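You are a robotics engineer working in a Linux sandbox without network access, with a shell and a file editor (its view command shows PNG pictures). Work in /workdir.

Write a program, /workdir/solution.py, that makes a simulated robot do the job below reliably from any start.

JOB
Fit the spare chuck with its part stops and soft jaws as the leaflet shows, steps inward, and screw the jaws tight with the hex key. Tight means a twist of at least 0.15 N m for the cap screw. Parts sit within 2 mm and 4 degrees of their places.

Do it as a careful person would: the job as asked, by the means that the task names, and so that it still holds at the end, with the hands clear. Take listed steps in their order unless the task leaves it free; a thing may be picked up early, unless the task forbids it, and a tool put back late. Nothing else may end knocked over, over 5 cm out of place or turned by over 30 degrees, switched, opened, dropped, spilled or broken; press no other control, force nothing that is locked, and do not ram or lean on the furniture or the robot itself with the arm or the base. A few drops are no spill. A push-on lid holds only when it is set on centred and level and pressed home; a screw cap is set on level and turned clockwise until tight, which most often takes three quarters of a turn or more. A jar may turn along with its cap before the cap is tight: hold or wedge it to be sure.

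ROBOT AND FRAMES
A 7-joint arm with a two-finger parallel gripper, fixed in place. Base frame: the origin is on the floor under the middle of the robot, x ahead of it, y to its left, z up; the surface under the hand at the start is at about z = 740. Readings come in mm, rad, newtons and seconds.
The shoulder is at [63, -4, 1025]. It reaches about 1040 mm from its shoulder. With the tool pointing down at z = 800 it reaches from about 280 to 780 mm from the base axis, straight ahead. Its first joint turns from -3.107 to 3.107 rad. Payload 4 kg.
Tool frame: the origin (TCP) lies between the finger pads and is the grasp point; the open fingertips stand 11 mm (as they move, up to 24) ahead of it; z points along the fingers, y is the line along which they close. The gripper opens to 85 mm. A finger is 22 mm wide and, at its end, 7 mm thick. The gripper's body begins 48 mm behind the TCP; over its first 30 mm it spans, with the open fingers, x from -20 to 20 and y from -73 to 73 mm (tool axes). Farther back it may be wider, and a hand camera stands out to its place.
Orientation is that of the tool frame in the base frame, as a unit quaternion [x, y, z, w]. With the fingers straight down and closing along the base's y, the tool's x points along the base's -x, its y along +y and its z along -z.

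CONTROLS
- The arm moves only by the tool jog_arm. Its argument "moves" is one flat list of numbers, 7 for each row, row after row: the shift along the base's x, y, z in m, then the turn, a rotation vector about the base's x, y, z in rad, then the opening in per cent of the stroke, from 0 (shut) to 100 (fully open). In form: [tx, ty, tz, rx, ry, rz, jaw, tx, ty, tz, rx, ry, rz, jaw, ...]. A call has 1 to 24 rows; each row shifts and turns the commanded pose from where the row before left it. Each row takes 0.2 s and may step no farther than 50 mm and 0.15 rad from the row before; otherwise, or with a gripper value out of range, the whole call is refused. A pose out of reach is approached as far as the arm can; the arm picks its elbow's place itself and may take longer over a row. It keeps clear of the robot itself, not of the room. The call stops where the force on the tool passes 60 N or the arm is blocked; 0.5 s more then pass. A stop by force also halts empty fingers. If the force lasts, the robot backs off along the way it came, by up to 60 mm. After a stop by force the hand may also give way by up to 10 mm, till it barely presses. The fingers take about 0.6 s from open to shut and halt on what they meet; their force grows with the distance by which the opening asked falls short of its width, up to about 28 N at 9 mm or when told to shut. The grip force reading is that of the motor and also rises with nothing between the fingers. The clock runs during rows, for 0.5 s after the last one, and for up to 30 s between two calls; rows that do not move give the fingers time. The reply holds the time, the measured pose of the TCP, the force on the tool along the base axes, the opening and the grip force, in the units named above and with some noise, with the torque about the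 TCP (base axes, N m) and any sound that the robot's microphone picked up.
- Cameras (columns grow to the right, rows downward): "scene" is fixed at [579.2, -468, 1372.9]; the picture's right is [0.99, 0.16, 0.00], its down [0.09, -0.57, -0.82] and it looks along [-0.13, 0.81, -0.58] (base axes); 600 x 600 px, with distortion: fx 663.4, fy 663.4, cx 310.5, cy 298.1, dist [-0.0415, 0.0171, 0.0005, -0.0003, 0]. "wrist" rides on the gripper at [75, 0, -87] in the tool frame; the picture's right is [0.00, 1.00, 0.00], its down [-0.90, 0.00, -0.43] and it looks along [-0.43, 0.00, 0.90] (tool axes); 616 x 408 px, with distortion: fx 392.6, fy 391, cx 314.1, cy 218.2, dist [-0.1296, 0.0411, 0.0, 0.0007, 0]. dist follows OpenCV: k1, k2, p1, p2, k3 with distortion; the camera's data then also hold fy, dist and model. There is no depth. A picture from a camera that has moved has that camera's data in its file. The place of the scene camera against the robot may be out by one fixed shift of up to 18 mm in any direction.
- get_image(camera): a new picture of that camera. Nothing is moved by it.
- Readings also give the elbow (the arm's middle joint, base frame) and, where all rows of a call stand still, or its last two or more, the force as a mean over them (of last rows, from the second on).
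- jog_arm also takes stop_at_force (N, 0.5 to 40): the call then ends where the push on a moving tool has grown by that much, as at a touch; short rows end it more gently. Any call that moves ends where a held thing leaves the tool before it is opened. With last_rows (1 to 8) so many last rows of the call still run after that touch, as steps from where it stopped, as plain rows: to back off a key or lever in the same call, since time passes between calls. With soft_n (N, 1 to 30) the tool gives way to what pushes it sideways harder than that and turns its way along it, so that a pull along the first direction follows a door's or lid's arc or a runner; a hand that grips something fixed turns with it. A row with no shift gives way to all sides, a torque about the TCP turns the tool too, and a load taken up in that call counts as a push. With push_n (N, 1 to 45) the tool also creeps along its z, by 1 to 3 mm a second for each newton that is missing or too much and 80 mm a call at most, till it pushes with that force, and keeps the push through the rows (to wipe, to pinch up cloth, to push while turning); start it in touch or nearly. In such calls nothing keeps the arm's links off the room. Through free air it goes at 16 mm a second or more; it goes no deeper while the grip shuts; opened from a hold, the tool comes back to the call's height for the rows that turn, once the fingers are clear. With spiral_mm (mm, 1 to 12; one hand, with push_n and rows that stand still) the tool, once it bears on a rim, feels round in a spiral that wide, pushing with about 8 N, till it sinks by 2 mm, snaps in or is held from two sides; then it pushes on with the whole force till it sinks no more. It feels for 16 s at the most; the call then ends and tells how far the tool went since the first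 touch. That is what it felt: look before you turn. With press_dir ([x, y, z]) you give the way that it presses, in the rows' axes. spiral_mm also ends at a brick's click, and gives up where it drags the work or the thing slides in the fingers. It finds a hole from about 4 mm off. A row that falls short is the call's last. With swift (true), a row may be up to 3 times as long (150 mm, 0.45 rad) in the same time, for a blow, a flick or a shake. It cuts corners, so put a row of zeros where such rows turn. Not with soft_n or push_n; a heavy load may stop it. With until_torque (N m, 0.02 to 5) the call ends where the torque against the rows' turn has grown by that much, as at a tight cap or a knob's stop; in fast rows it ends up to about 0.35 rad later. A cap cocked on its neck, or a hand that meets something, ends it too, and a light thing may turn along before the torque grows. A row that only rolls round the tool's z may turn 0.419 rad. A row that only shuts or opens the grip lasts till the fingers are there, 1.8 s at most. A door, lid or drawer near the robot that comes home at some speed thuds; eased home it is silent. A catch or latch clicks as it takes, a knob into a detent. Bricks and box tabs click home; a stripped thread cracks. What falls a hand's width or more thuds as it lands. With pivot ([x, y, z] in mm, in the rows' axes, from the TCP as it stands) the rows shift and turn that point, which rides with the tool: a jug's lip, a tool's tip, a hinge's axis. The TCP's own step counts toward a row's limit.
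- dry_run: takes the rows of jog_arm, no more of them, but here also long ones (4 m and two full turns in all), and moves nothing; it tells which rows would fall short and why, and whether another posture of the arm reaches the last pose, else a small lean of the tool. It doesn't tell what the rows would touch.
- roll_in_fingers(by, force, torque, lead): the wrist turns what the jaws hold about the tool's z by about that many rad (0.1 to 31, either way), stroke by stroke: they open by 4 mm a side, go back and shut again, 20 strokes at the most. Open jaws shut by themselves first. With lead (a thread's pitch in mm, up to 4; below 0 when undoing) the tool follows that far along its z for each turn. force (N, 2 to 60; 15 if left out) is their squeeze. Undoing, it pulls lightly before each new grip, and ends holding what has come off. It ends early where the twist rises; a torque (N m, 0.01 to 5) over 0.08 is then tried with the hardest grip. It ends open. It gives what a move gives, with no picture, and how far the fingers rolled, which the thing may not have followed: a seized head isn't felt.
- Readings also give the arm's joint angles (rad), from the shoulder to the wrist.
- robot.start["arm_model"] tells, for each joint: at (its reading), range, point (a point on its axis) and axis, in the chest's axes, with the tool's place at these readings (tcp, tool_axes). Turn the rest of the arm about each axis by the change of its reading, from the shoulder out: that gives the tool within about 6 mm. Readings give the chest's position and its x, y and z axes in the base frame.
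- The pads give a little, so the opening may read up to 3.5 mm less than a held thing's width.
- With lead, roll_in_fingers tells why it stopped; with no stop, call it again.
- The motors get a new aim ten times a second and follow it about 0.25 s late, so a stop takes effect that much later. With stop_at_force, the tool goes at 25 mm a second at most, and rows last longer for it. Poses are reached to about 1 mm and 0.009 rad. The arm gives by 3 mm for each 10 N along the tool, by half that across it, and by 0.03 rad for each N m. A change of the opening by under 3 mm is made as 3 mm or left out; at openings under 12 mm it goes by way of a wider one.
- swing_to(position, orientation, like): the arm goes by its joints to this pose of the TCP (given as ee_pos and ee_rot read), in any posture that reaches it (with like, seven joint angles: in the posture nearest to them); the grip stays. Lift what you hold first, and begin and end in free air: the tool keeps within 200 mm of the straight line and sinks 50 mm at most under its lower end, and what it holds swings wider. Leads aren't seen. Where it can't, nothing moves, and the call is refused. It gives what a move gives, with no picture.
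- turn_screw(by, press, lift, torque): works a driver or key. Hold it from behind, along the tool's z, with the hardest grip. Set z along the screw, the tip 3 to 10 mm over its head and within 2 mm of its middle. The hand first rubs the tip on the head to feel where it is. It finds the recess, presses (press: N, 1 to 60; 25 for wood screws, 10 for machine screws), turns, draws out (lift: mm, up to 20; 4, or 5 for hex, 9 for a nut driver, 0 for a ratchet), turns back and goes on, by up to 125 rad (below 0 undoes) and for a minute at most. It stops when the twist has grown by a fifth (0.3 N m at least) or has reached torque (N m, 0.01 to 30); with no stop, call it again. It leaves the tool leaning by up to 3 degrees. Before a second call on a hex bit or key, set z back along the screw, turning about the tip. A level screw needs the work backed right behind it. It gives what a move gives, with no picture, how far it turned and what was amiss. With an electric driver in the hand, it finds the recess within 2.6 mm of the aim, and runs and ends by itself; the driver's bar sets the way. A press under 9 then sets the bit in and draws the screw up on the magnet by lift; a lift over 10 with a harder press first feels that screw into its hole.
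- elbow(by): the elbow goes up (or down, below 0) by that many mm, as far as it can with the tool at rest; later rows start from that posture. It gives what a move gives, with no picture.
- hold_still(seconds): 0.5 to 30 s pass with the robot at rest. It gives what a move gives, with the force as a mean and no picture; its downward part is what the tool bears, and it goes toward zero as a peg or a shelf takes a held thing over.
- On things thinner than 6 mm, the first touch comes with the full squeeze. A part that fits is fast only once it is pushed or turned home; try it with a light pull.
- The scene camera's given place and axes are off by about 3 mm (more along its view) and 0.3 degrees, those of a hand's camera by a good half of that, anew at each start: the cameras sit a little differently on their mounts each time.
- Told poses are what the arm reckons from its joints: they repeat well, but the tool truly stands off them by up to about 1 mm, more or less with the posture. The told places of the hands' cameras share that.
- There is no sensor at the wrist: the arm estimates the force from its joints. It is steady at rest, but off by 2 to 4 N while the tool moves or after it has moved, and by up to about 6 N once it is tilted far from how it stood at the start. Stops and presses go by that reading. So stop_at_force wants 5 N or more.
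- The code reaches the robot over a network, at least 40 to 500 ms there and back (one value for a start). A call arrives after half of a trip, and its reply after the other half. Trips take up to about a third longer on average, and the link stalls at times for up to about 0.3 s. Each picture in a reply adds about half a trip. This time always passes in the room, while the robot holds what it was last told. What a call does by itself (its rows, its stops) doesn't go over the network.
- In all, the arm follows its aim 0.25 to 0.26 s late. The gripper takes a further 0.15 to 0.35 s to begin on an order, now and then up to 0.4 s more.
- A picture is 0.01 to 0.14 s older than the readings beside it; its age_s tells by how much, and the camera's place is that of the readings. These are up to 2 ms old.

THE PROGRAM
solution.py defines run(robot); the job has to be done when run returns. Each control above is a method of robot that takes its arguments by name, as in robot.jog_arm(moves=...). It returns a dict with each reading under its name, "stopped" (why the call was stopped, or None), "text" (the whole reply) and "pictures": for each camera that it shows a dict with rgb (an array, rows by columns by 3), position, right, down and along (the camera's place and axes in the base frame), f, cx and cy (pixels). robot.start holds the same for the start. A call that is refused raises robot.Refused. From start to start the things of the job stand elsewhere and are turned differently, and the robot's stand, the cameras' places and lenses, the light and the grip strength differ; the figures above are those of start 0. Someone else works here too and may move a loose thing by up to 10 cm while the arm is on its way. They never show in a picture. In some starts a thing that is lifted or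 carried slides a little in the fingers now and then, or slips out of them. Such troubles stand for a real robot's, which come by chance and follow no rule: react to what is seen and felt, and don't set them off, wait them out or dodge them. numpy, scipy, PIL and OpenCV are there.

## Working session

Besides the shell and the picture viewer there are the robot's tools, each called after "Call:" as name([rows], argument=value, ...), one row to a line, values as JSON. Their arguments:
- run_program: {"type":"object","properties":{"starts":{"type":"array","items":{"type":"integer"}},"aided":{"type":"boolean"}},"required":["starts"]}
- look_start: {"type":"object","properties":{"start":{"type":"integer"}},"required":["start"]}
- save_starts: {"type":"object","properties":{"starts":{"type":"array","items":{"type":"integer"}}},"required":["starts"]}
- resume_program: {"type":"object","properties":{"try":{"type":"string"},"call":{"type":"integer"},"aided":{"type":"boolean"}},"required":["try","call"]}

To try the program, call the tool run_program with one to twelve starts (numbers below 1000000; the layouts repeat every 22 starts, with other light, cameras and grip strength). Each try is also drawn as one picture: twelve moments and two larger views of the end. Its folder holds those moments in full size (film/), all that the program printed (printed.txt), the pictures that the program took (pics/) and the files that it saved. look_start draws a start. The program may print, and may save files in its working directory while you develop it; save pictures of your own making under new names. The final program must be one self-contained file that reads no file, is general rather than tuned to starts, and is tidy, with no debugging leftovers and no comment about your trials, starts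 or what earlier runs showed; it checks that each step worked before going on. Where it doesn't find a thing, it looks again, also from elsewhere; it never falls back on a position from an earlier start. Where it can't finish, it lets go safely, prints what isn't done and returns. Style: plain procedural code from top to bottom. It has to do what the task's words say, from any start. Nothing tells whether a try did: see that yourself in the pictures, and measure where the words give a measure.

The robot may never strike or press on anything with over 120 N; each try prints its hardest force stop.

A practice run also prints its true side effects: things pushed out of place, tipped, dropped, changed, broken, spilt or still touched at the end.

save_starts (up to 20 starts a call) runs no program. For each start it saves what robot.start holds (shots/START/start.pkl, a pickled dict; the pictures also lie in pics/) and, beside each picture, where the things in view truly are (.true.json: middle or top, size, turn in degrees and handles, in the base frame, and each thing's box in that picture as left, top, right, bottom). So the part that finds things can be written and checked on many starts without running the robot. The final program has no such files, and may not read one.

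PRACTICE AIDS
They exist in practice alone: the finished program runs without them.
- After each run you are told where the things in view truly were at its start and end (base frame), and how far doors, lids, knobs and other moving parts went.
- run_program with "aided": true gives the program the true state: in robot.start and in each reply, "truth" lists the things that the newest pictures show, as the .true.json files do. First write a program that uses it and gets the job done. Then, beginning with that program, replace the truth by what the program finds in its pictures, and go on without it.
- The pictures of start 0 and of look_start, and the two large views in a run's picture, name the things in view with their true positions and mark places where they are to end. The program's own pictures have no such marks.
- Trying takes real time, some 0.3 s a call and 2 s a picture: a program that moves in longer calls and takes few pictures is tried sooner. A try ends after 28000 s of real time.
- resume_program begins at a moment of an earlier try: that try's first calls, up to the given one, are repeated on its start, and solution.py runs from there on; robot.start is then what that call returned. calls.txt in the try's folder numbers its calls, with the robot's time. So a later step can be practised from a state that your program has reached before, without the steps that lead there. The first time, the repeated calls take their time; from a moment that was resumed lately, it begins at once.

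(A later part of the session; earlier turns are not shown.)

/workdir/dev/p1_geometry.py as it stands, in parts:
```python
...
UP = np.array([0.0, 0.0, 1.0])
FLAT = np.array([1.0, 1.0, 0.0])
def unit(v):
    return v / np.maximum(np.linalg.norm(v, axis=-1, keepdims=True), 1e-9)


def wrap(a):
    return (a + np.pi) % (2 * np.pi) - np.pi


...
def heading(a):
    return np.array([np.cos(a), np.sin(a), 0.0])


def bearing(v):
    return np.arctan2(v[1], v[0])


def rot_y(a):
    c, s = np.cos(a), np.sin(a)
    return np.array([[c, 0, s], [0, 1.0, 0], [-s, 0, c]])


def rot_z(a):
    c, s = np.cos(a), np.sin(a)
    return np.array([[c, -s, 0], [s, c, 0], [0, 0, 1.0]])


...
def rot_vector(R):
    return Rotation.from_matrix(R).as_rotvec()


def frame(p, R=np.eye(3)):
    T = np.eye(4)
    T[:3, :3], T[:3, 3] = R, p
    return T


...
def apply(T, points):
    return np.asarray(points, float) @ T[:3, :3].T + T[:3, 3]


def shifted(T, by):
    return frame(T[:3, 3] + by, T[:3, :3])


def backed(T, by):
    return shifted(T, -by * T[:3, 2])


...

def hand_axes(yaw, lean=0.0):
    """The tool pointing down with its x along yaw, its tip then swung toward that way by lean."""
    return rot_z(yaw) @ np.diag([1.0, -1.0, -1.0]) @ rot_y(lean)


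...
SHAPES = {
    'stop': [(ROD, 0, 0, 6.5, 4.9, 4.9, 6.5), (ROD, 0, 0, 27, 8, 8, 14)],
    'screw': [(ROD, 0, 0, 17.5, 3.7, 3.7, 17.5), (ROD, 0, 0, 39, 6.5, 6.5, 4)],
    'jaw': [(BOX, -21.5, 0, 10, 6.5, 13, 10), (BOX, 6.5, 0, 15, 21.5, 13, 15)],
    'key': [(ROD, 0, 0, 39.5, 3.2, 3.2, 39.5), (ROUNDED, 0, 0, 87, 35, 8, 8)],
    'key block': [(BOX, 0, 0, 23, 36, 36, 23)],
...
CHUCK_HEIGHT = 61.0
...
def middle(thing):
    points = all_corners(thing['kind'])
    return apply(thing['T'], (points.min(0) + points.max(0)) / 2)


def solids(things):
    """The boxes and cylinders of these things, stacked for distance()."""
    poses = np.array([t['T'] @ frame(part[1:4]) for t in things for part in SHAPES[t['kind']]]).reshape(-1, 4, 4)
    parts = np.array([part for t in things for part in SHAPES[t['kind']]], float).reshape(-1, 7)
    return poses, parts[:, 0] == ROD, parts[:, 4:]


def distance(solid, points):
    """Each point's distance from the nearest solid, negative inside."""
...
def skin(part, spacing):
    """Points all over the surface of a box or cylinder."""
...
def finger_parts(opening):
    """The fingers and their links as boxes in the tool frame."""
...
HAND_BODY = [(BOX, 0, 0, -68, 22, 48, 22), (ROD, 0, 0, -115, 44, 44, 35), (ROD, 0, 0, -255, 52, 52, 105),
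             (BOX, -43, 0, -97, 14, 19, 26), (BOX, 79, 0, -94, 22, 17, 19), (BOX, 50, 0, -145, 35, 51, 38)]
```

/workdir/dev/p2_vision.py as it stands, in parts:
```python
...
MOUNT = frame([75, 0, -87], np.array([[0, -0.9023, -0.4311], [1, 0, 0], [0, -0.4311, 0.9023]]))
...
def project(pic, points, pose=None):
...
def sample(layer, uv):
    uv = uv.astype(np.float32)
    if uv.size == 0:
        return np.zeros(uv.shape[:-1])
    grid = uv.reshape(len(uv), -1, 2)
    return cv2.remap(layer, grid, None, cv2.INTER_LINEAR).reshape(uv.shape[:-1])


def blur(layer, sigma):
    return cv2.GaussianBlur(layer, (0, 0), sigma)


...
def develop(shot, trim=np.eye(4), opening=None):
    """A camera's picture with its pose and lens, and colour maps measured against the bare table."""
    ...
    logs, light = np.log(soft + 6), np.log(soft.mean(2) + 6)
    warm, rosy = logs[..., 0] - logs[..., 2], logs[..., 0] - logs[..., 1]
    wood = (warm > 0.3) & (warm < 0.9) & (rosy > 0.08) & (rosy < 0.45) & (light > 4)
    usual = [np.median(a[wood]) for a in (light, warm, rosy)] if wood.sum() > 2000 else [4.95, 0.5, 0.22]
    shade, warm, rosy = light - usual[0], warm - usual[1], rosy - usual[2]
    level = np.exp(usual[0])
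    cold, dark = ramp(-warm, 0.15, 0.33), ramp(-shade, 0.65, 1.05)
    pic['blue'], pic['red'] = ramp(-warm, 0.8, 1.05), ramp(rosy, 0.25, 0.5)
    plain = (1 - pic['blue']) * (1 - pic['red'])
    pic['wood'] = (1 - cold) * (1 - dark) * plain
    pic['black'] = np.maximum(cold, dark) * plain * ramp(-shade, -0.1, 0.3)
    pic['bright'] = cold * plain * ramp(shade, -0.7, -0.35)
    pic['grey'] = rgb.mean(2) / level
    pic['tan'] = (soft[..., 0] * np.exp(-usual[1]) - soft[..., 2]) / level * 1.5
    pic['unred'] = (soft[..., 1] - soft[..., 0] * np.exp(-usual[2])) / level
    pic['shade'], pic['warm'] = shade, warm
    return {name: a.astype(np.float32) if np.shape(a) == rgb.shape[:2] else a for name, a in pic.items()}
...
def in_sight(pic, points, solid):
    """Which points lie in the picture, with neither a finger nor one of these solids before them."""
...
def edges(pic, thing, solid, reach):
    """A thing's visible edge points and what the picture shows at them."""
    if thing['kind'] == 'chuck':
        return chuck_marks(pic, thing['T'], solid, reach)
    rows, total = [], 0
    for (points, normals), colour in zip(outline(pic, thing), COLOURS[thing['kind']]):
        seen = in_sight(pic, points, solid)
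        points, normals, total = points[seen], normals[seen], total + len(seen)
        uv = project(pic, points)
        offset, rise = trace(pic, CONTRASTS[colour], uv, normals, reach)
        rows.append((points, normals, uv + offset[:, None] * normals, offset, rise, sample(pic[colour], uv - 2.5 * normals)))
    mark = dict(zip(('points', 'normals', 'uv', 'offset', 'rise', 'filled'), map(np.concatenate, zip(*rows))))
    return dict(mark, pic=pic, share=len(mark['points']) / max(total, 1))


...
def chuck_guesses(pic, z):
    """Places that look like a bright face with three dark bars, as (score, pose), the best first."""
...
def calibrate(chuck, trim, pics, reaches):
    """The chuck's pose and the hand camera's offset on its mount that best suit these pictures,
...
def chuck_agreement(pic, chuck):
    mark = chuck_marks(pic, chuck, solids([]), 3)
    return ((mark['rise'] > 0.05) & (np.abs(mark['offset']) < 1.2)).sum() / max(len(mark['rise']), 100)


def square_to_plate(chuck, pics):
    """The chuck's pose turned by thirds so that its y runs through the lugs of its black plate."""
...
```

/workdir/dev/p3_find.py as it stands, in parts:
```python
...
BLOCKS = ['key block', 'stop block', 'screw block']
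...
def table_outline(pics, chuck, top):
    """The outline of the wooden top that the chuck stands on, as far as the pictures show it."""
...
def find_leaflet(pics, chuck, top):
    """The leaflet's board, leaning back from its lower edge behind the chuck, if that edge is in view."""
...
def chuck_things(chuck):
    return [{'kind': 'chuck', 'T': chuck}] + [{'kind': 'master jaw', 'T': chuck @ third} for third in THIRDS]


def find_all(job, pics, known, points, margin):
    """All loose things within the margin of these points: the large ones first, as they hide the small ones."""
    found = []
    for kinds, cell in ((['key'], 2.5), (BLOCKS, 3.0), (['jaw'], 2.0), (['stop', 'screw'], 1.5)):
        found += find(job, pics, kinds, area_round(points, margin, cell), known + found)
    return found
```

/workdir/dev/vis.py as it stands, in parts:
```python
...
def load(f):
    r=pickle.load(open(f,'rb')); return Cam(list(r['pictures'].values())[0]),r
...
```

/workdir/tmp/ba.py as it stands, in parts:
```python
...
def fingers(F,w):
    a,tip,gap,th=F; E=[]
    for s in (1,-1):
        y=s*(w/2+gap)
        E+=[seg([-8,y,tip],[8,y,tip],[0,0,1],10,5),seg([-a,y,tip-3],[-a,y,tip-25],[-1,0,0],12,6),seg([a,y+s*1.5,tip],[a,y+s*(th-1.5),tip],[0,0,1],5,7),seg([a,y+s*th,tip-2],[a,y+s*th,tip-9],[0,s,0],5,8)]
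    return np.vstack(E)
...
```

View /workdir/tmp/a.png

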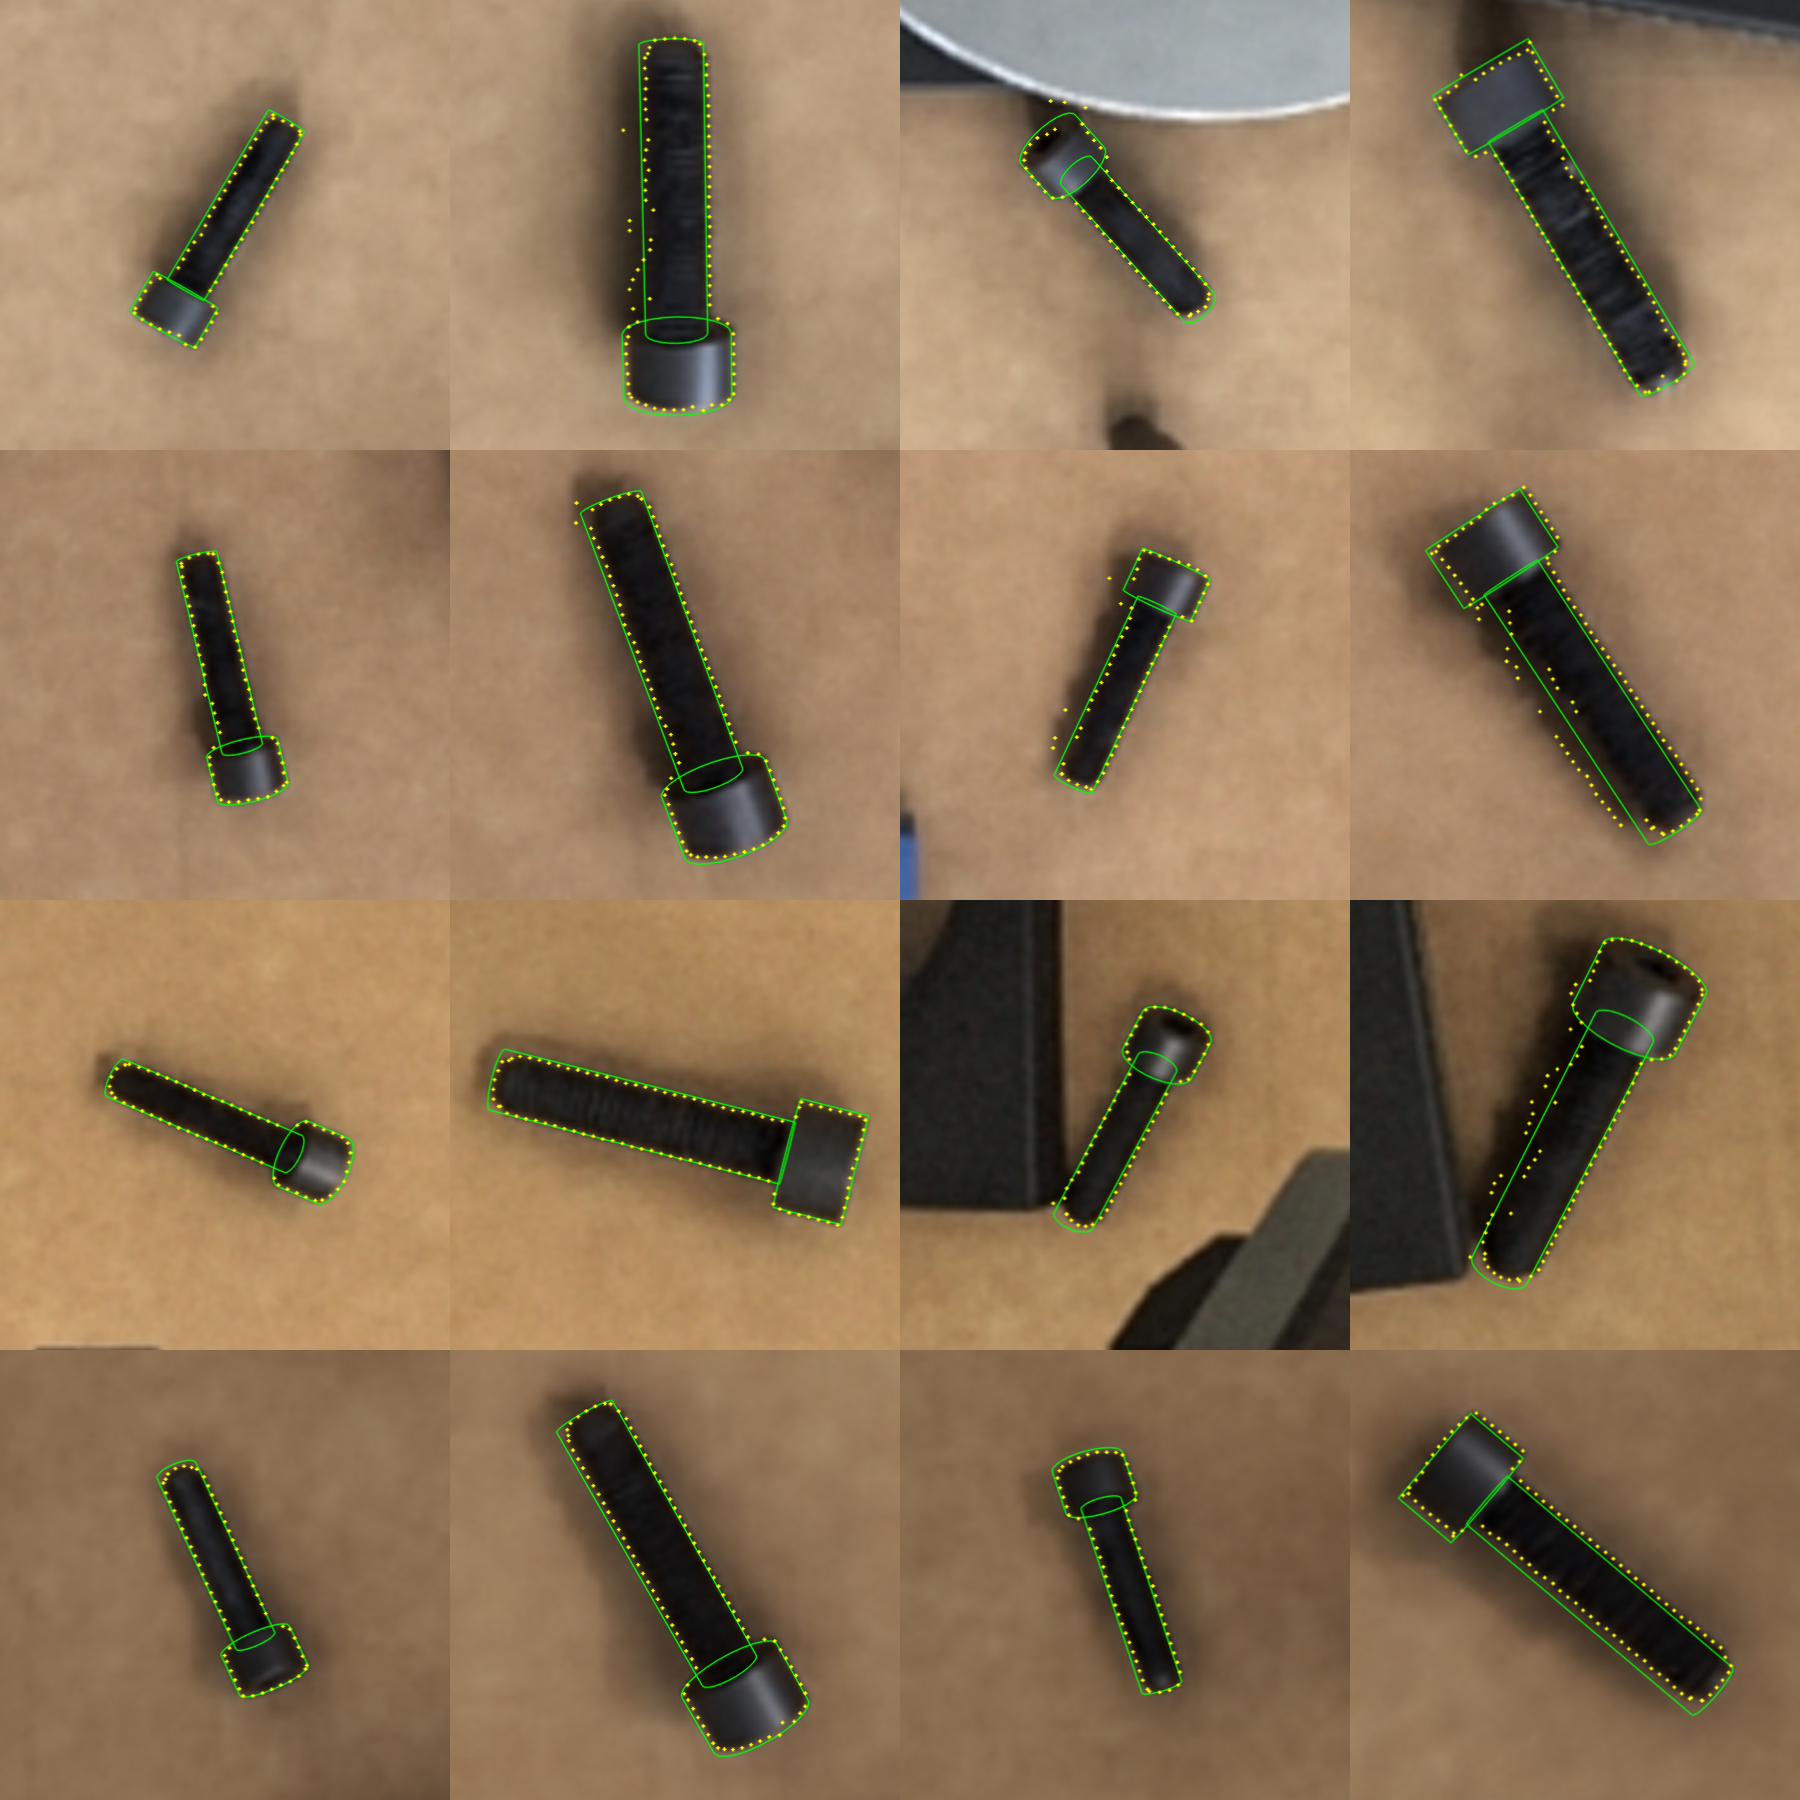

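```bash
cd /workdir; python - <<'E'
p=open('dev/p2_vision.py').read()
p=p.replace("""        seen = in_sight(pic, points, solid)
        points, normals, total""","""        seen = in_sight(pic, points, solid)
        if colour != 'red':
            seen &= sample(pic['handle'], project(pic, points)) < 0.5
        points, normals, total""")
p=p.replace("""    plain = (1 - pic['blue'])""","""    pic['handle'] = cv2.dilate(blur(pic['red'], 1.0), np.ones((3, 3)))
    plain = (1 - pic['blue'])""")
open('dev/p2_vision.py','w').write(p)
p=open('dev/p3_find.py').read()
p=p.replace("((['key'], 2.5), (BLOCKS, 3.0), (['jaw'], 2.0), (['stop', 'screw'], 1.5))","((BLOCKS, 3.0), (['key', 'jaw'], 2.0), (['stop', 'screw'], 1.5))")
open('dev/p3_find.py','w').write(p)
E
cat > dev/p4_arm.py <<'E'


# ---------------------------------------------------------------- the arm's reach and room

SHOULDER = np.array([60.0, 0.0, 1025.0])
UPPER_ARM, FOREARM, HAND = 420.9, 314.4, 309.5
MAST = np.array([-56.0, 165.0])
FULL_OPENING = 85.0


def tool_at(q):
    upper = rot_z(q[0]) @ rot_y(q[1])
    fore = upper @ rot_z(-q[2]) @ rot_y(q[3])
    hand = fore @ rot_z(-q[4]) @ rot_y(q[5]) @ rot_z(np.pi - q[6])
    return frame(SHOULDER + UPPER_ARM * upper[:, 2] + FOREARM * fore[:, 2] + HAND * hand[:, 2], hand)


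def span(T):
    """How far the wrist is from the shoulder."""
    return np.linalg.norm(backed(T, HAND)[:3, 3] - SHOULDER)


def outward(point):
    return bearing(point - SHOULDER)


def posture(T, near=None):
    """The easiest elbow-up joint angles for this tool pose, as (cost, angles); the cost is inf out of reach."""
    wrist, length = backed(T, HAND)[:3, 3] - SHOULDER, span(T)
    best = (np.inf, None)
    if not 270 < length < 729:
        return best
    q4 = np.arccos((length ** 2 - UPPER_ARM ** 2 - FOREARM ** 2) / (2 * UPPER_ARM * FOREARM))
    along = wrist / length
    above = unit(UP - along * along[2])
    beside = np.array([-along[1], along[0], 0]) / np.hypot(along[0], along[1])
    lift = np.arcsin(FOREARM * np.sin(q4) / length)
    for swivel in (0, -0.25, 0.25, -0.5, 0.5, -0.8, 0.8):
        cost = abs(swivel) + max(length - 695, 0) / 25
        if cost >= best[0]:
            break
        upper = along * np.cos(lift) + np.sin(lift) * (above * np.cos(swivel) + beside * np.sin(swivel))
        q1, q2 = bearing(upper), np.arccos(upper[2])
        if upper[:2] @ along[:2] < 0:
            q1, q2 = wrap(q1 + np.pi), -q2
        A = rot_z(q1) @ rot_y(q2)
        q3 = -bearing(A.T @ (wrist - UPPER_ARM * upper))
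        M = (A @ rot_z(-q3) @ rot_y(q4)).T @ T[:3, :3] @ rot_z(np.pi)
        q5, q6, q7 = -bearing(M[:, 2]), np.arccos(np.clip(M[2, 2], -1, 1)), -np.arctan2(M[2, 1], -M[2, 0])
        if abs(q5) > np.pi / 2:
            q5, q6, q7 = wrap(q5 + np.pi), -q6, wrap(q7 + np.pi)
        q = np.array([q1, q2, q3, q4, q5, q6, q7])
        elbow = UPPER_ARM * upper
        links = SHOULDER + np.vstack([np.linspace(0 * elbow, elbow, 8), np.linspace(elbow, wrist, 8)])
        if abs(q6) > 1.95 or abs(q7) > 2.85 or np.linalg.norm(links[:, :2] - MAST, axis=1).min() < 114:
            continue
        cost += 3 * max(0.35 - abs(q6), 0) + 2 * max(abs(q7) - 2.5, 0) + 0.3 * max(abs(q3) - 0.6, 0)
        cost += 0 if near is None else 0.7 * np.abs(q - near).max()
        if cost < best[0]:
            best = (cost, q)
    return best


@lru_cache(maxsize=None)
def hand_skin(opening):
    return np.vstack([skin(part, 4 if part[4] < 12 else 7) for part in finger_parts(opening)]
                     + [skin(part, 12) for part in HAND_BODY])


def load_skin(kind, grip):
    return apply(grip, np.vstack([skin(part, 5) for part in SHAPES[kind]]))


def room(job, solid, T, points):
    """How far these points of a tool at T are from the solids and the table."""
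    points = apply(T, points)
    return min(distance(solid, points).min(), points[:, 2].min() - job['top'] + 1.0)


def obstacles(job, but=None):
    return solids([thing for thing in job['things'] if thing is not but and thing is not job['held']])


# ---------------------------------------------------------------- moving

def tool_pose(job):
    return frame(job['reading']['ee_pos'], Rotation.from_quat(job['reading']['ee_rot']).as_matrix())


def order(job, control, **arguments):
    """Give the robot one order, keep its reading and make sure that what it held is still in its fingers."""
    reading = job['reading'] = getattr(job['robot'], control)(**arguments)
    held = job['held']
    if held is not None:
        held['T'] = tool_pose(job) @ held['grip']
        if abs(reading['gripper_width'] - held['width']) > 3.5:
            raise RuntimeError(f"the {held['kind']} slipped")
    return reading['stopped']


def send_rows(job, rows, **options):
    jaw = 100 * job['opening'] / FULL_OPENING
    for first in range(0, len(rows), 24):
        moves = [float(value) for row in rows[first:first + 24] for value in (*(row[:3] / 1000), *row[3:], jaw)]
        stopped = order(job, 'jog_arm', moves=moves, **options)
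        if stopped:
            return stopped
    return None


def rows_to(job, goal, step):
    here = tool_pose(job)
    way = np.r_[goal[:3, 3] - here[:3, 3], rot_vector(goal[:3, :3] @ here[:3, :3].T)]
    count = int(max(np.linalg.norm(way[:3]) / step, np.linalg.norm(way[3:]) / 0.1)) + 1
    return [way / count] * count + [np.zeros(6)]


def jog(job, goal, step=20.0):
    """Move the tool in a straight line through free air."""
    stopped = send_rows(job, rows_to(job, goal, step))
    if stopped and apart_in_space(tool_pose(job), goal) > 8:
        raise RuntimeError(f'the arm stopped: {stopped}')


def jog_exactly(job, goal):
    jog(job, goal)
    if apart_in_space(tool_pose(job), goal) > 0.25:
        jog(job, goal)


def feel(job, goal, force=7.0, step=3.0):
    """Move the tool slowly toward the goal until it touches something. Returns how far short it stays."""
    send_rows(job, rows_to(job, goal, step), stop_at_force=force)
    return apart_in_space(tool_pose(job), goal)


def set_fingers(job, opening):
    if opening != job['opening']:
        job['opening'] = opening
        send_rows(job, [np.zeros(6)])


def raised(q, rise):
    """A posture like q with the tool higher, and nearer to the robot where the reach asks for that."""
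    T = tool_at(q)
    for pull in range(0, 200, 25):
        higher = posture(shifted(T, rise * UP - pull * heading(outward(T[:3, 3]))), q)[1]
        if higher is not None:
            return higher
    return q


def between(a, b, step):
    return list(np.linspace(a, b, int(np.abs(b - a).max() / step) + 2)[1:])


def route(job, end):
    """Postures that lead from the present one to end with the hand and its load clear of everything."""
    start, held, solid = np.array(job['reading']['joint angles']), job['held'], obstacles(job)
    points = hand_skin(round(job['reading']['gripper_width']))[::2]
    if held is not None:
        points = np.vstack([points, load_skin(held['kind'], held['grip'])])
    needed = min(22, *[room(job, solid, tool_at(q), points) - 2 for q in (start, end)])
    routes = []
    for rise in (0, 40, 90, 160, 240):
        stations = [start, raised(start, rise), raised(end, rise), end] if rise else [start, end]
        path = [q for a, b in zip(stations, stations[1:]) for q in between(a, b, 0.04)]
        routes.append((min(room(job, solid, tool_at(q), points) for q in path), stations))
        if routes[-1][0] >= needed:
            break
    gap, stations = max(routes, key=lambda r: r[0])
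    if gap < min(needed, 5):
        raise RuntimeError('no clear way for the hand')
    return stations


def swings(stations, most_tilt):
    """The route cut into short swings."""
    for a, b in zip(stations, stations[1:]):
        downs = np.array([tool_at(q)[2, :3] for q in np.linspace(a, b, 15)])
        tilt = np.linalg.norm(np.diff(downs, axis=0), axis=1).sum()
        yield from np.linspace(a, b, int(max(tilt / most_tilt, abs(b[0] - a[0]) / 0.8)) + 2)[1:]


def travel(job, goal):
    """Take the hand through free air to a pose that is itself in free air."""
    end = posture(goal)[1]
    if end is None:
        raise RuntimeError('out of reach')
    path = list(swings(route(job, end), 0.33 if job['held'] else 1.2))
    for q in path:
        T = goal if q is path[-1] else tool_at(q)
        try:
            stopped = order(job, 'swing_to', position=T[:3, 3].tolist(), like=q.tolist(),
                            orientation=Rotation.from_matrix(T[:3, :3]).as_quat().tolist())
        except job['robot'].Refused:
            stopped = True
        if stopped:
            jog(job, T, 30)
E
cat > dev/p5_survey.py <<'E'


# ---------------------------------------------------------------- looking round

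CAMERA_LEAN = np.arcsin(0.4311)
TABLE_HEIGHT = 740.0


def look(job):
    """A picture from the hand's camera, taken at rest."""
    order(job, 'hold_still', seconds=0.5)
    shot = job['robot'].get_image(camera='wrist')['pictures']['wrist']
    return develop(shot, job['trim'], job['reading']['gripper_width'])


def look_at(job, target, away, yaw, slant=0.0):
    """A list with a picture of the target, taken as nearly as can be from that far away with its top toward yaw
    and its axis slanted that way from straight down; an empty one if the hand cannot get there."""
    options, solid = [], obstacles(job)
    for more in (0, -0.2, 0.2, -0.45, 0.45, 0.7):
        for turn in yaw + np.array([0, -0.5, 0.5, -1, 1, wrap(outward(target) - yaw)]):
            R = hand_axes(turn, CAMERA_LEAN + slant + more)
            T = frame(target - R @ (away * MOUNT[:3, 2] + MOUNT[:3, 3]), R)
            options.append((posture(T)[0] + 3 * abs(more) + abs(turn - yaw), T))
    for cost, T in sorted(options, key=lambda option: option[0]):
        if cost < np.inf and room(job, solid, T, hand_skin(FULL_OPENING)) > 30:
            travel(job, T)
            return [look(job)]
    return []


def locate_chuck(job):
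    """The chuck's rough pose: suggested by the scene camera or sought all round, and confirmed from above."""
    face = job['top'] + CHUCK_HEIGHT
    scene = develop(job['robot'].start['pictures']['scene'])
    spots = [T[:3, 3] for _, T in chuck_guesses(scene, face) if 250 < np.linalg.norm((T[:3, 3] - SHOULDER)[:2]) < 800]
    spots += [SHOULDER * FLAT + 540 * heading(a) + face * UP for a in (0, 0.6, 1.2, -0.6, -1.2, 0.3, 0.9, -0.3, -0.9)]
    for spot in spots:
        slant = np.arctan(max(np.linalg.norm((spot - SHOULDER)[:2]) - 480, 0) / 380)
        for pic in look_at(job, spot, 380 / np.cos(slant), outward(spot), slant):
            for _, guess in chuck_guesses(pic, face)[:2]:
                chuck, _ = calibrate(guess, job['trim'], [pic], (8, 5, 3))
                if chuck_agreement(pic, chuck) > 0.55:
                    return chuck
    raise RuntimeError('the chuck was not found')


def sweep(job, depths, sides):
    """Pictures from above a grid of spots that is laid out in the chuck's frame."""
    chuck = job['chuck']['T']
    spots = [apply(chuck, [x, y, -CHUCK_HEIGHT]) for k, x in enumerate(depths) for y in sides[::(-1) ** k]]
    return [pic for spot in spots for pic in look_at(job, spot, 360, bearing(chuck[:3, 0]))]


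def survey(job):
    """Find the chuck, calibrate the hand's camera on it, and find the table, the leaflet and all loose things."""
    set_fingers(job, FULL_OPENING)
    chuck = locate_chuck(job)
    views = [(260, 0, 0), (220, -2, -CAMERA_LEAN), (220, 0, -CAMERA_LEAN), (220, 2, -CAMERA_LEAN), (200, 1, 0)]
    close = [pic for away, turn, slant in views
             for pic in look_at(job, chuck[:3, 3], away, outward(chuck[:3, 3]) + turn, slant)]
    chuck, job['trim'] = calibrate(chuck, job['trim'], close, (8, 6, 4, 2))
    job['chuck'] = {'kind': 'chuck', 'T': square_to_plate(chuck, close)}
    pics = sweep(job, (85, -120), (420, 210, 0, -210, -420))
    chuck, job['trim'] = calibrate(job['chuck']['T'], job['trim'], close + pics, (4, 2, 2))
    job['top'] = chuck[2, 3] - CHUCK_HEIGHT
    job['table'] = table_outline(pics, chuck, job['top'])
    job['things'] = chuck_things(chuck) + find_leaflet(pics, chuck, job['top'])
    job['chuck'] = job['things'][0]
    job['things'] += find_all(job, pics, job['things'], job['table'][:, 0], 0)
E
python - <<'E'
p=open('/workdir/dev/p1_geometry.py').read()
p=p.replace('''def hand_axes''','''def apart_in_space(a, b):
    return np.linalg.norm(a[:3, 3] - b[:3, 3])


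def hand_axes''')
open('/workdir/dev/p1_geometry.py','w').write(p)
E
cat > dev/z_debug.py <<'E'


# ================================================================ development harness (not in the final program)
import builtins, pickle, time, types, traceback
np.set_printoptions(suppress=True, linewidth=250, precision=2)
REC = {'n': 0, 'pic': 0, 'truth': {}}
def log(*a): builtins.print(*a, file=open('log.txt', 'a'))
def print(*a): builtins.print(*a); log('PRINT', *a)
def wrap_robot(robot):
    def make(name):
        def call(**k):
            REC['n'] += 1
            short = {a: (f'{len(v)//7} rows' if a == 'moves' else np.round(v, 2).tolist() if isinstance(v, list) else v) for a, v in k.items() if a not in ('orientation', 'like')}
            try: r = getattr(robot, name)(**k)
            except robot.Refused as e:
                log(f"#{REC['n']} {name} {short} like {np.round(k.get('like', []), 2)} REFUSED {e}"); pickle.dump((name, k, str(e)), open('record.pkl', 'ab')); raise
            pickle.dump((name, k, r), open('record.pkl', 'ab'))
            if name == 'get_image':
                REC['truth'] = r.get('truth') or []; log(f"#{REC['n']} picture {REC['pic']}"); REC['pic'] += 1
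            elif name != 'hold_still' or k['seconds'] > 0.5:
                extra = {a: r[a] for a in ('stopped', 'heard', 'turned', 'the tool went since the first touch', 'mean force') if r.get(a) is not None and (a != 'mean force' or 'stop_at_force' in k or 'push_n' in k or name == 'hold_still')}
                log(f"#{REC['n']} t{r['t']} {name} {short} -> {r['ee_pos']} w{r['gripper_width']} F{r['force']} T{r['torque']} q{np.round(r['joint angles'], 2).tolist()}", extra or '')
            return r
        return call
    pickle.dump(('start', {}, robot.start), open('record.pkl', 'wb'))
    return types.SimpleNamespace(start=robot.start, Refused=robot.Refused, **{n: make(n) for n in ('jog_arm', 'swing_to', 'get_image', 'hold_still', 'turn_screw', 'dry_run', 'elbow', 'roll_in_fingers')})
TRUE_NAME = {'stop': 'part stop', 'screw': 'cap screw', 'jaw': 'soft jaw', 'key': 'hex key'}
def tell(t):
    m = middle(t); T = t['T']
    c = [u for u in REC['truth'] if u['name'] == TRUE_NAME.get(t['kind'], t['kind']) and np.linalg.norm(m - u['centre']) < 25]
    tr = min(c, key=lambda u: np.linalg.norm(m - u['centre'])) if c else None
    return f"{t['kind']} mid {m} yaw {np.degrees(bearing(T[:3, 0])):.1f} tilt {np.degrees(np.arccos(np.clip(T[2, 2], -1, 1))):.1f} score {t.get('score', 0):.2f}" + (f" TRUE {tr['centre']} yaw {tr['yaw']} tilt {tr['tilt']} z {tr['foot_top_z']}" if tr else '')
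E
cat > tmp/x1.py <<'E'

def run(robot):
    robot = wrap_robot(robot)
    job = {'robot': robot, 'reading': robot.start, 'opening': FULL_OPENING, 'trim': np.eye(4), 'top': TABLE_HEIGHT, 'things': [], 'held': None}
    try: survey(job)
    except Exception: print(traceback.format_exc())
    for t in job['things']: log(tell(t))
    pickle.dump({k: v for k, v in job.items() if k != 'robot'}, open('job.pkl', 'wb'))
E
cat dev/p*_*.py dev/z_debug.py tmp/x1.py > solution.py
sed -i 's/p\[0-3\]_/p[0-9]_/' tmp/lib.py
cat > tmp/t10.py <<'E'
exec(open('/workdir/tmp/lib.py').read())
for s in range(22):
    r=pickle.load(open(f'shots/{s}/start.pkl','rb'))
    g=chuck_guesses(develop(r['pictures']['scene']),801.)
    T=tool_at(r['joint angles']); 
    q=posture(frame(r['ee_pos'],Rotation.from_quat(r['ee_rot']).as_matrix()))
    print(s,[(round(float(a),2),np.round(b[:2,3]).tolist()) for a,b in g[:3]],'fk',T[:3,3]-r['ee_pos'], 'ik',None if q[1] is None else tool_at(q[1])[:3,3]-r['ee_pos'])
E
python tmp/t10.py
```

```text
0 [(0.67, [580.0, 325.0]), (0.5, [510.0, 188.0]), (0.5, [328.0, 92.0])] fk [ 1.03  0.26 -0.51] ik [ 0.  0. -0.]
1 [(0.66, [735.0, 68.0]), (0.51, [575.0, -95.0]), (0.48, [922.0, 468.0])] fk [ -2.39 -13.7   -8.41] ik [0. 0. 0.]
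2 [(0.63, [440.0, -430.0]), (0.48, [202.0, -308.0]), (0.44, [1052.0, -345.0])] fk [-0.98 -0.97  0.48] ik [ 0. -0.  0.]
3 [(0.64, [382.0, 430.0]), (0.52, [232.0, 162.0]), (0.48, [142.0, 468.0])] fk [ 1.75 -0.52 -0.09] ik [ 0.  0. -0.]
4 [(0.73, [508.0, 308.0]), (0.48, [78.0, 998.0]), (0.44, [1082.0, 292.0])] fk [15.66  2.4  -6.82] ik [ 0. -0.  0.]
5 [(0.71, [618.0, 182.0]), (0.53, [240.0, 85.0]), (0.53, [628.0, -735.0])] fk [13.34  0.07 -5.41] ik [-0. -0.  0.]
6 [(0.61, [668.0, -12.0]), (0.5, [638.0, 280.0]), (0.49, [940.0, -548.0])] fk [-7.58  1.61  3.03] ik [-0.  0.  0.]
7 [(0.64, [630.0, 142.0]), (0.53, [238.0, 52.0]), (0.51, [302.0, -438.0])] fk [1.96 0.27 0.12] ik [-0. -0.  0.]
8 [(0.7, [422.0, 362.0]), (0.46, [-345.0, 692.0]), (0.44, [392.0, 998.0])] fk [ 1.1   4.49 -0.65] ik [0. 0. 0.]
9 [(0.68, [462.0, 165.0]), (0.51, [340.0, 138.0]), (0.47, [205.0, 238.0])] fk [1.76 1.24 0.44] ik [ 0. -0.  0.]
10 [(0.69, [382.0, 492.0]), (0.5, [200.0, 118.0]), (0.49, [985.0, 172.0])] fk [ 7.48  1.05 -1.79] ik [0. 0. 0.]
11 [(0.77, [668.0, 198.0]), (0.52, [375.0, -420.0]), (0.5, [552.0, 192.0])] fk [-6.86  0.91  1.28] ik [-0. -0.  0.]
12 [(0.63, [558.0, -310.0]), (0.5, [545.0, -220.0]), (0.48, [968.0, -502.0])] fk [-5.6   0.39  1.45] ik [-0.  0.  0.]
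13 [(0.66, [665.0, 148.0]), (0.47, [382.0, -305.0]), (0.46, [388.0, -168.0])] fk [13.13 -0.48 -4.35] ik [-0.  0.  0.]
14 [(0.7, [1098.0, 182.0]), (0.64, [655.0, -10.0]), (0.49, [355.0, -2.0])] fk [-4.01  1.27  1.63] ik [ 0. -0.  0.]
15 [(0.69, [298.0, 615.0]), (0.46, [428.0, 618.0]), (0.45, [325.0, 492.0])] fk [ 1.66 -0.33  0.66] ik [-0.  0.  0.]
16 [(0.61, [668.0, 5.0]), (0.54, [315.0, -15.0]), (0.53, [845.0, 998.0])] fk [ 3.44  0.89 -1.58] ik [0. 0. 0.]
17 [(0.58, [430.0, 448.0]), (0.46, [-132.0, 810.0]), (0.45, [362.0, 330.0])] fk [ 1.18 -0.59  0.07] ik [ 0.  0. -0.]
18 [(0.59, [668.0, 162.0]), (0.54, [268.0, 200.0]), (0.5, [1098.0, 208.0])] fk [1.81 0.34 0.62] ik [-0. -0.  0.]
19 [(0.74, [680.0, 98.0]), (0.57, [355.0, -162.0]), (0.54, [365.0, -522.0])] fk [13.46 -1.9  -5.64] ik [ 0. -0.  0.]
20 [(0.65, [662.0, 135.0]), (0.53, [355.0, -460.0]), (0.46, [338.0, -45.0])] fk [ 1.53 -0.84 -0.09] ik [0. 0. 0.]
21 [(0.66, [662.0, 40.0]), (0.59, [570.0, -542.0]), (0.49, [938.0, -498.0])] fk [-7.81  1.53  4.02] ik [ 0. -0. -0.]
```

```bash
cd /workdir; python - <<'E'
p=open('dev/p4_arm.py').read()
p=p.replace("    return frame(SHOULDER + UPPER_ARM * upper[:, 2] + FOREARM * fore[:, 2] + HAND * hand[:, 2], hand)","    return frame(SHOULDER + upper @ [0, -11.8, UPPER_ARM] + fore @ [0, 12.8, FOREARM] + HAND * hand[:, 2], hand)")
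open('dev/p4_arm.py','w').write(p)
E
python tmp/t10.py | sed 's/.*fk/fk/' | head -8; cat dev/p*_*.py dev/z_debug.py tmp/x1.py > solution.py
```

```text
fk [-0.39  0.44  0.01] ik [-0.61  0.79 -0.  ]
fk [ 0.44 -0.57 -0.06] ik [15.86  2.2  -6.85]
fk [ 0.12 -0.75  0.33] ik [0.8  0.61 0.  ]
fk [ 0.74 -0.43 -0.07] ik [-0.97  0.24 -0.  ]
fk [0.18 0.57 0.7 ] ik [-8.75  1.41  2.3 ]
fk [0.21 0.06 0.49] ik [-12.62   0.79   4.82]
fk [ 0.4  -0.49  0.95] ik [0.51 0.86 0.  ]
fk [ 0.09 -0.03  0.56] ik [-0.68  0.73  0.  ]
```

Call:
run_program(starts=[1,8], aided=true)

```text
start 1: the program ran to its end; ended at 93 s after 52 calls; force stops 0; side effects: none; picture: runs/014_start1/film.png
truly, at the start (base frame, mm): part stop middle [449.0, 71.0, 760.0], turned 45.0 degrees; soft jaw middle [605.0, 267.0, 755.0], turned 123.0 degrees; part stop middle [528.0, 433.0, 760.0], turned -66.0 degrees; soft jaw middle [389.0, 360.0, 755.0], turned 54.0 degrees; part stop middle [509.0, 380.0, 760.0], turned 175.0 degrees; soft jaw middle [528.0, 5.0, 755.0], turned 171.0 degrees; cap screw middle [590.0, -39.0, 745.0], turned 166.0 degrees; cap screw middle [643.0, -83.0, 745.0], turned -72.0 degrees; cap screw middle [722.0, -142.0, 745.0], turned -10.0 degrees; stop block middle [474.0, 191.0, 751.0], turned -45.0 degrees
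truly, at the end (base frame, mm): part stop middle [449.0, 71.0, 760.0], turned 45.0 degrees; soft jaw middle [605.0, 267.0, 755.0], turned 123.0 degrees; part stop middle [528.0, 433.0, 760.0], turned -66.0 degrees; soft jaw middle [389.0, 360.0, 755.0], turned 54.0 degrees; part stop middle [509.0, 380.0, 760.0], turned 175.0 degrees; soft jaw middle [528.0, 5.0, 755.0], turned 171.0 degrees; cap screw middle [643.0, -83.0, 745.0], turned -72.0 degrees; cap screw middle [722.0, -142.0, 745.0], turned -10.0 degrees; stop block middle [474.0, 191.0, 751.0], turned -45.0 degrees

start 8: the program ran to its end; ended at 81 s after 49 calls; force stops 0; side effects: none; picture: runs/014_start8/film.png
truly, at the start (base frame, mm): part stop middle [391.0, 584.0, 760.0], turned 25.0 degrees; soft jaw middle [264.0, 756.0, 755.0], turned 164.0 degrees; part stop middle [173.0, 721.0, 760.0], turned -151.0 degrees; soft jaw middle [266.0, 291.0, 755.0], turned 105.0 degrees; part stop middle [445.0, 470.0, 772.0], turned 34.0 degrees; soft jaw middle [306.0, 498.0, 755.0], turned 155.0 degrees; cap screw middle [307.0, 342.0, 745.0], turned -179.0 degrees; cap screw middle [559.0, 5.0, 745.0], turned 153.0 degrees; cap screw middle [605.0, 142.0, 745.0], turned -78.0 degrees; stop block middle [191.0, 474.0, 751.0], turned -45.0 degrees
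truly, at the end (base frame, mm): part stop middle [391.0, 584.0, 760.0], turned 25.0 degrees; soft jaw middle [264.0, 756.0, 755.0], turned 164.0 degrees; part stop middle [173.0, 721.0, 760.0], turned -151.0 degrees; soft jaw middle [266.0, 291.0, 755.0], turned 105.0 degrees; part stop middle [445.0, 470.0, 772.0], turned 34.0 degrees; soft jaw middle [306.0, 498.0, 755.0], turned 155.0 degrees; cap screw middle [307.0, 342.0, 745.0], turned -179.0 degrees; cap screw middle [559.0, 5.0, 745.0], turned 153.0 degrees; cap screw middle [605.0, 142.0, 745.0], turned -78.0 degrees; stop block middle [191.0, 474.0, 751.0], turned -45.0 degrees
```

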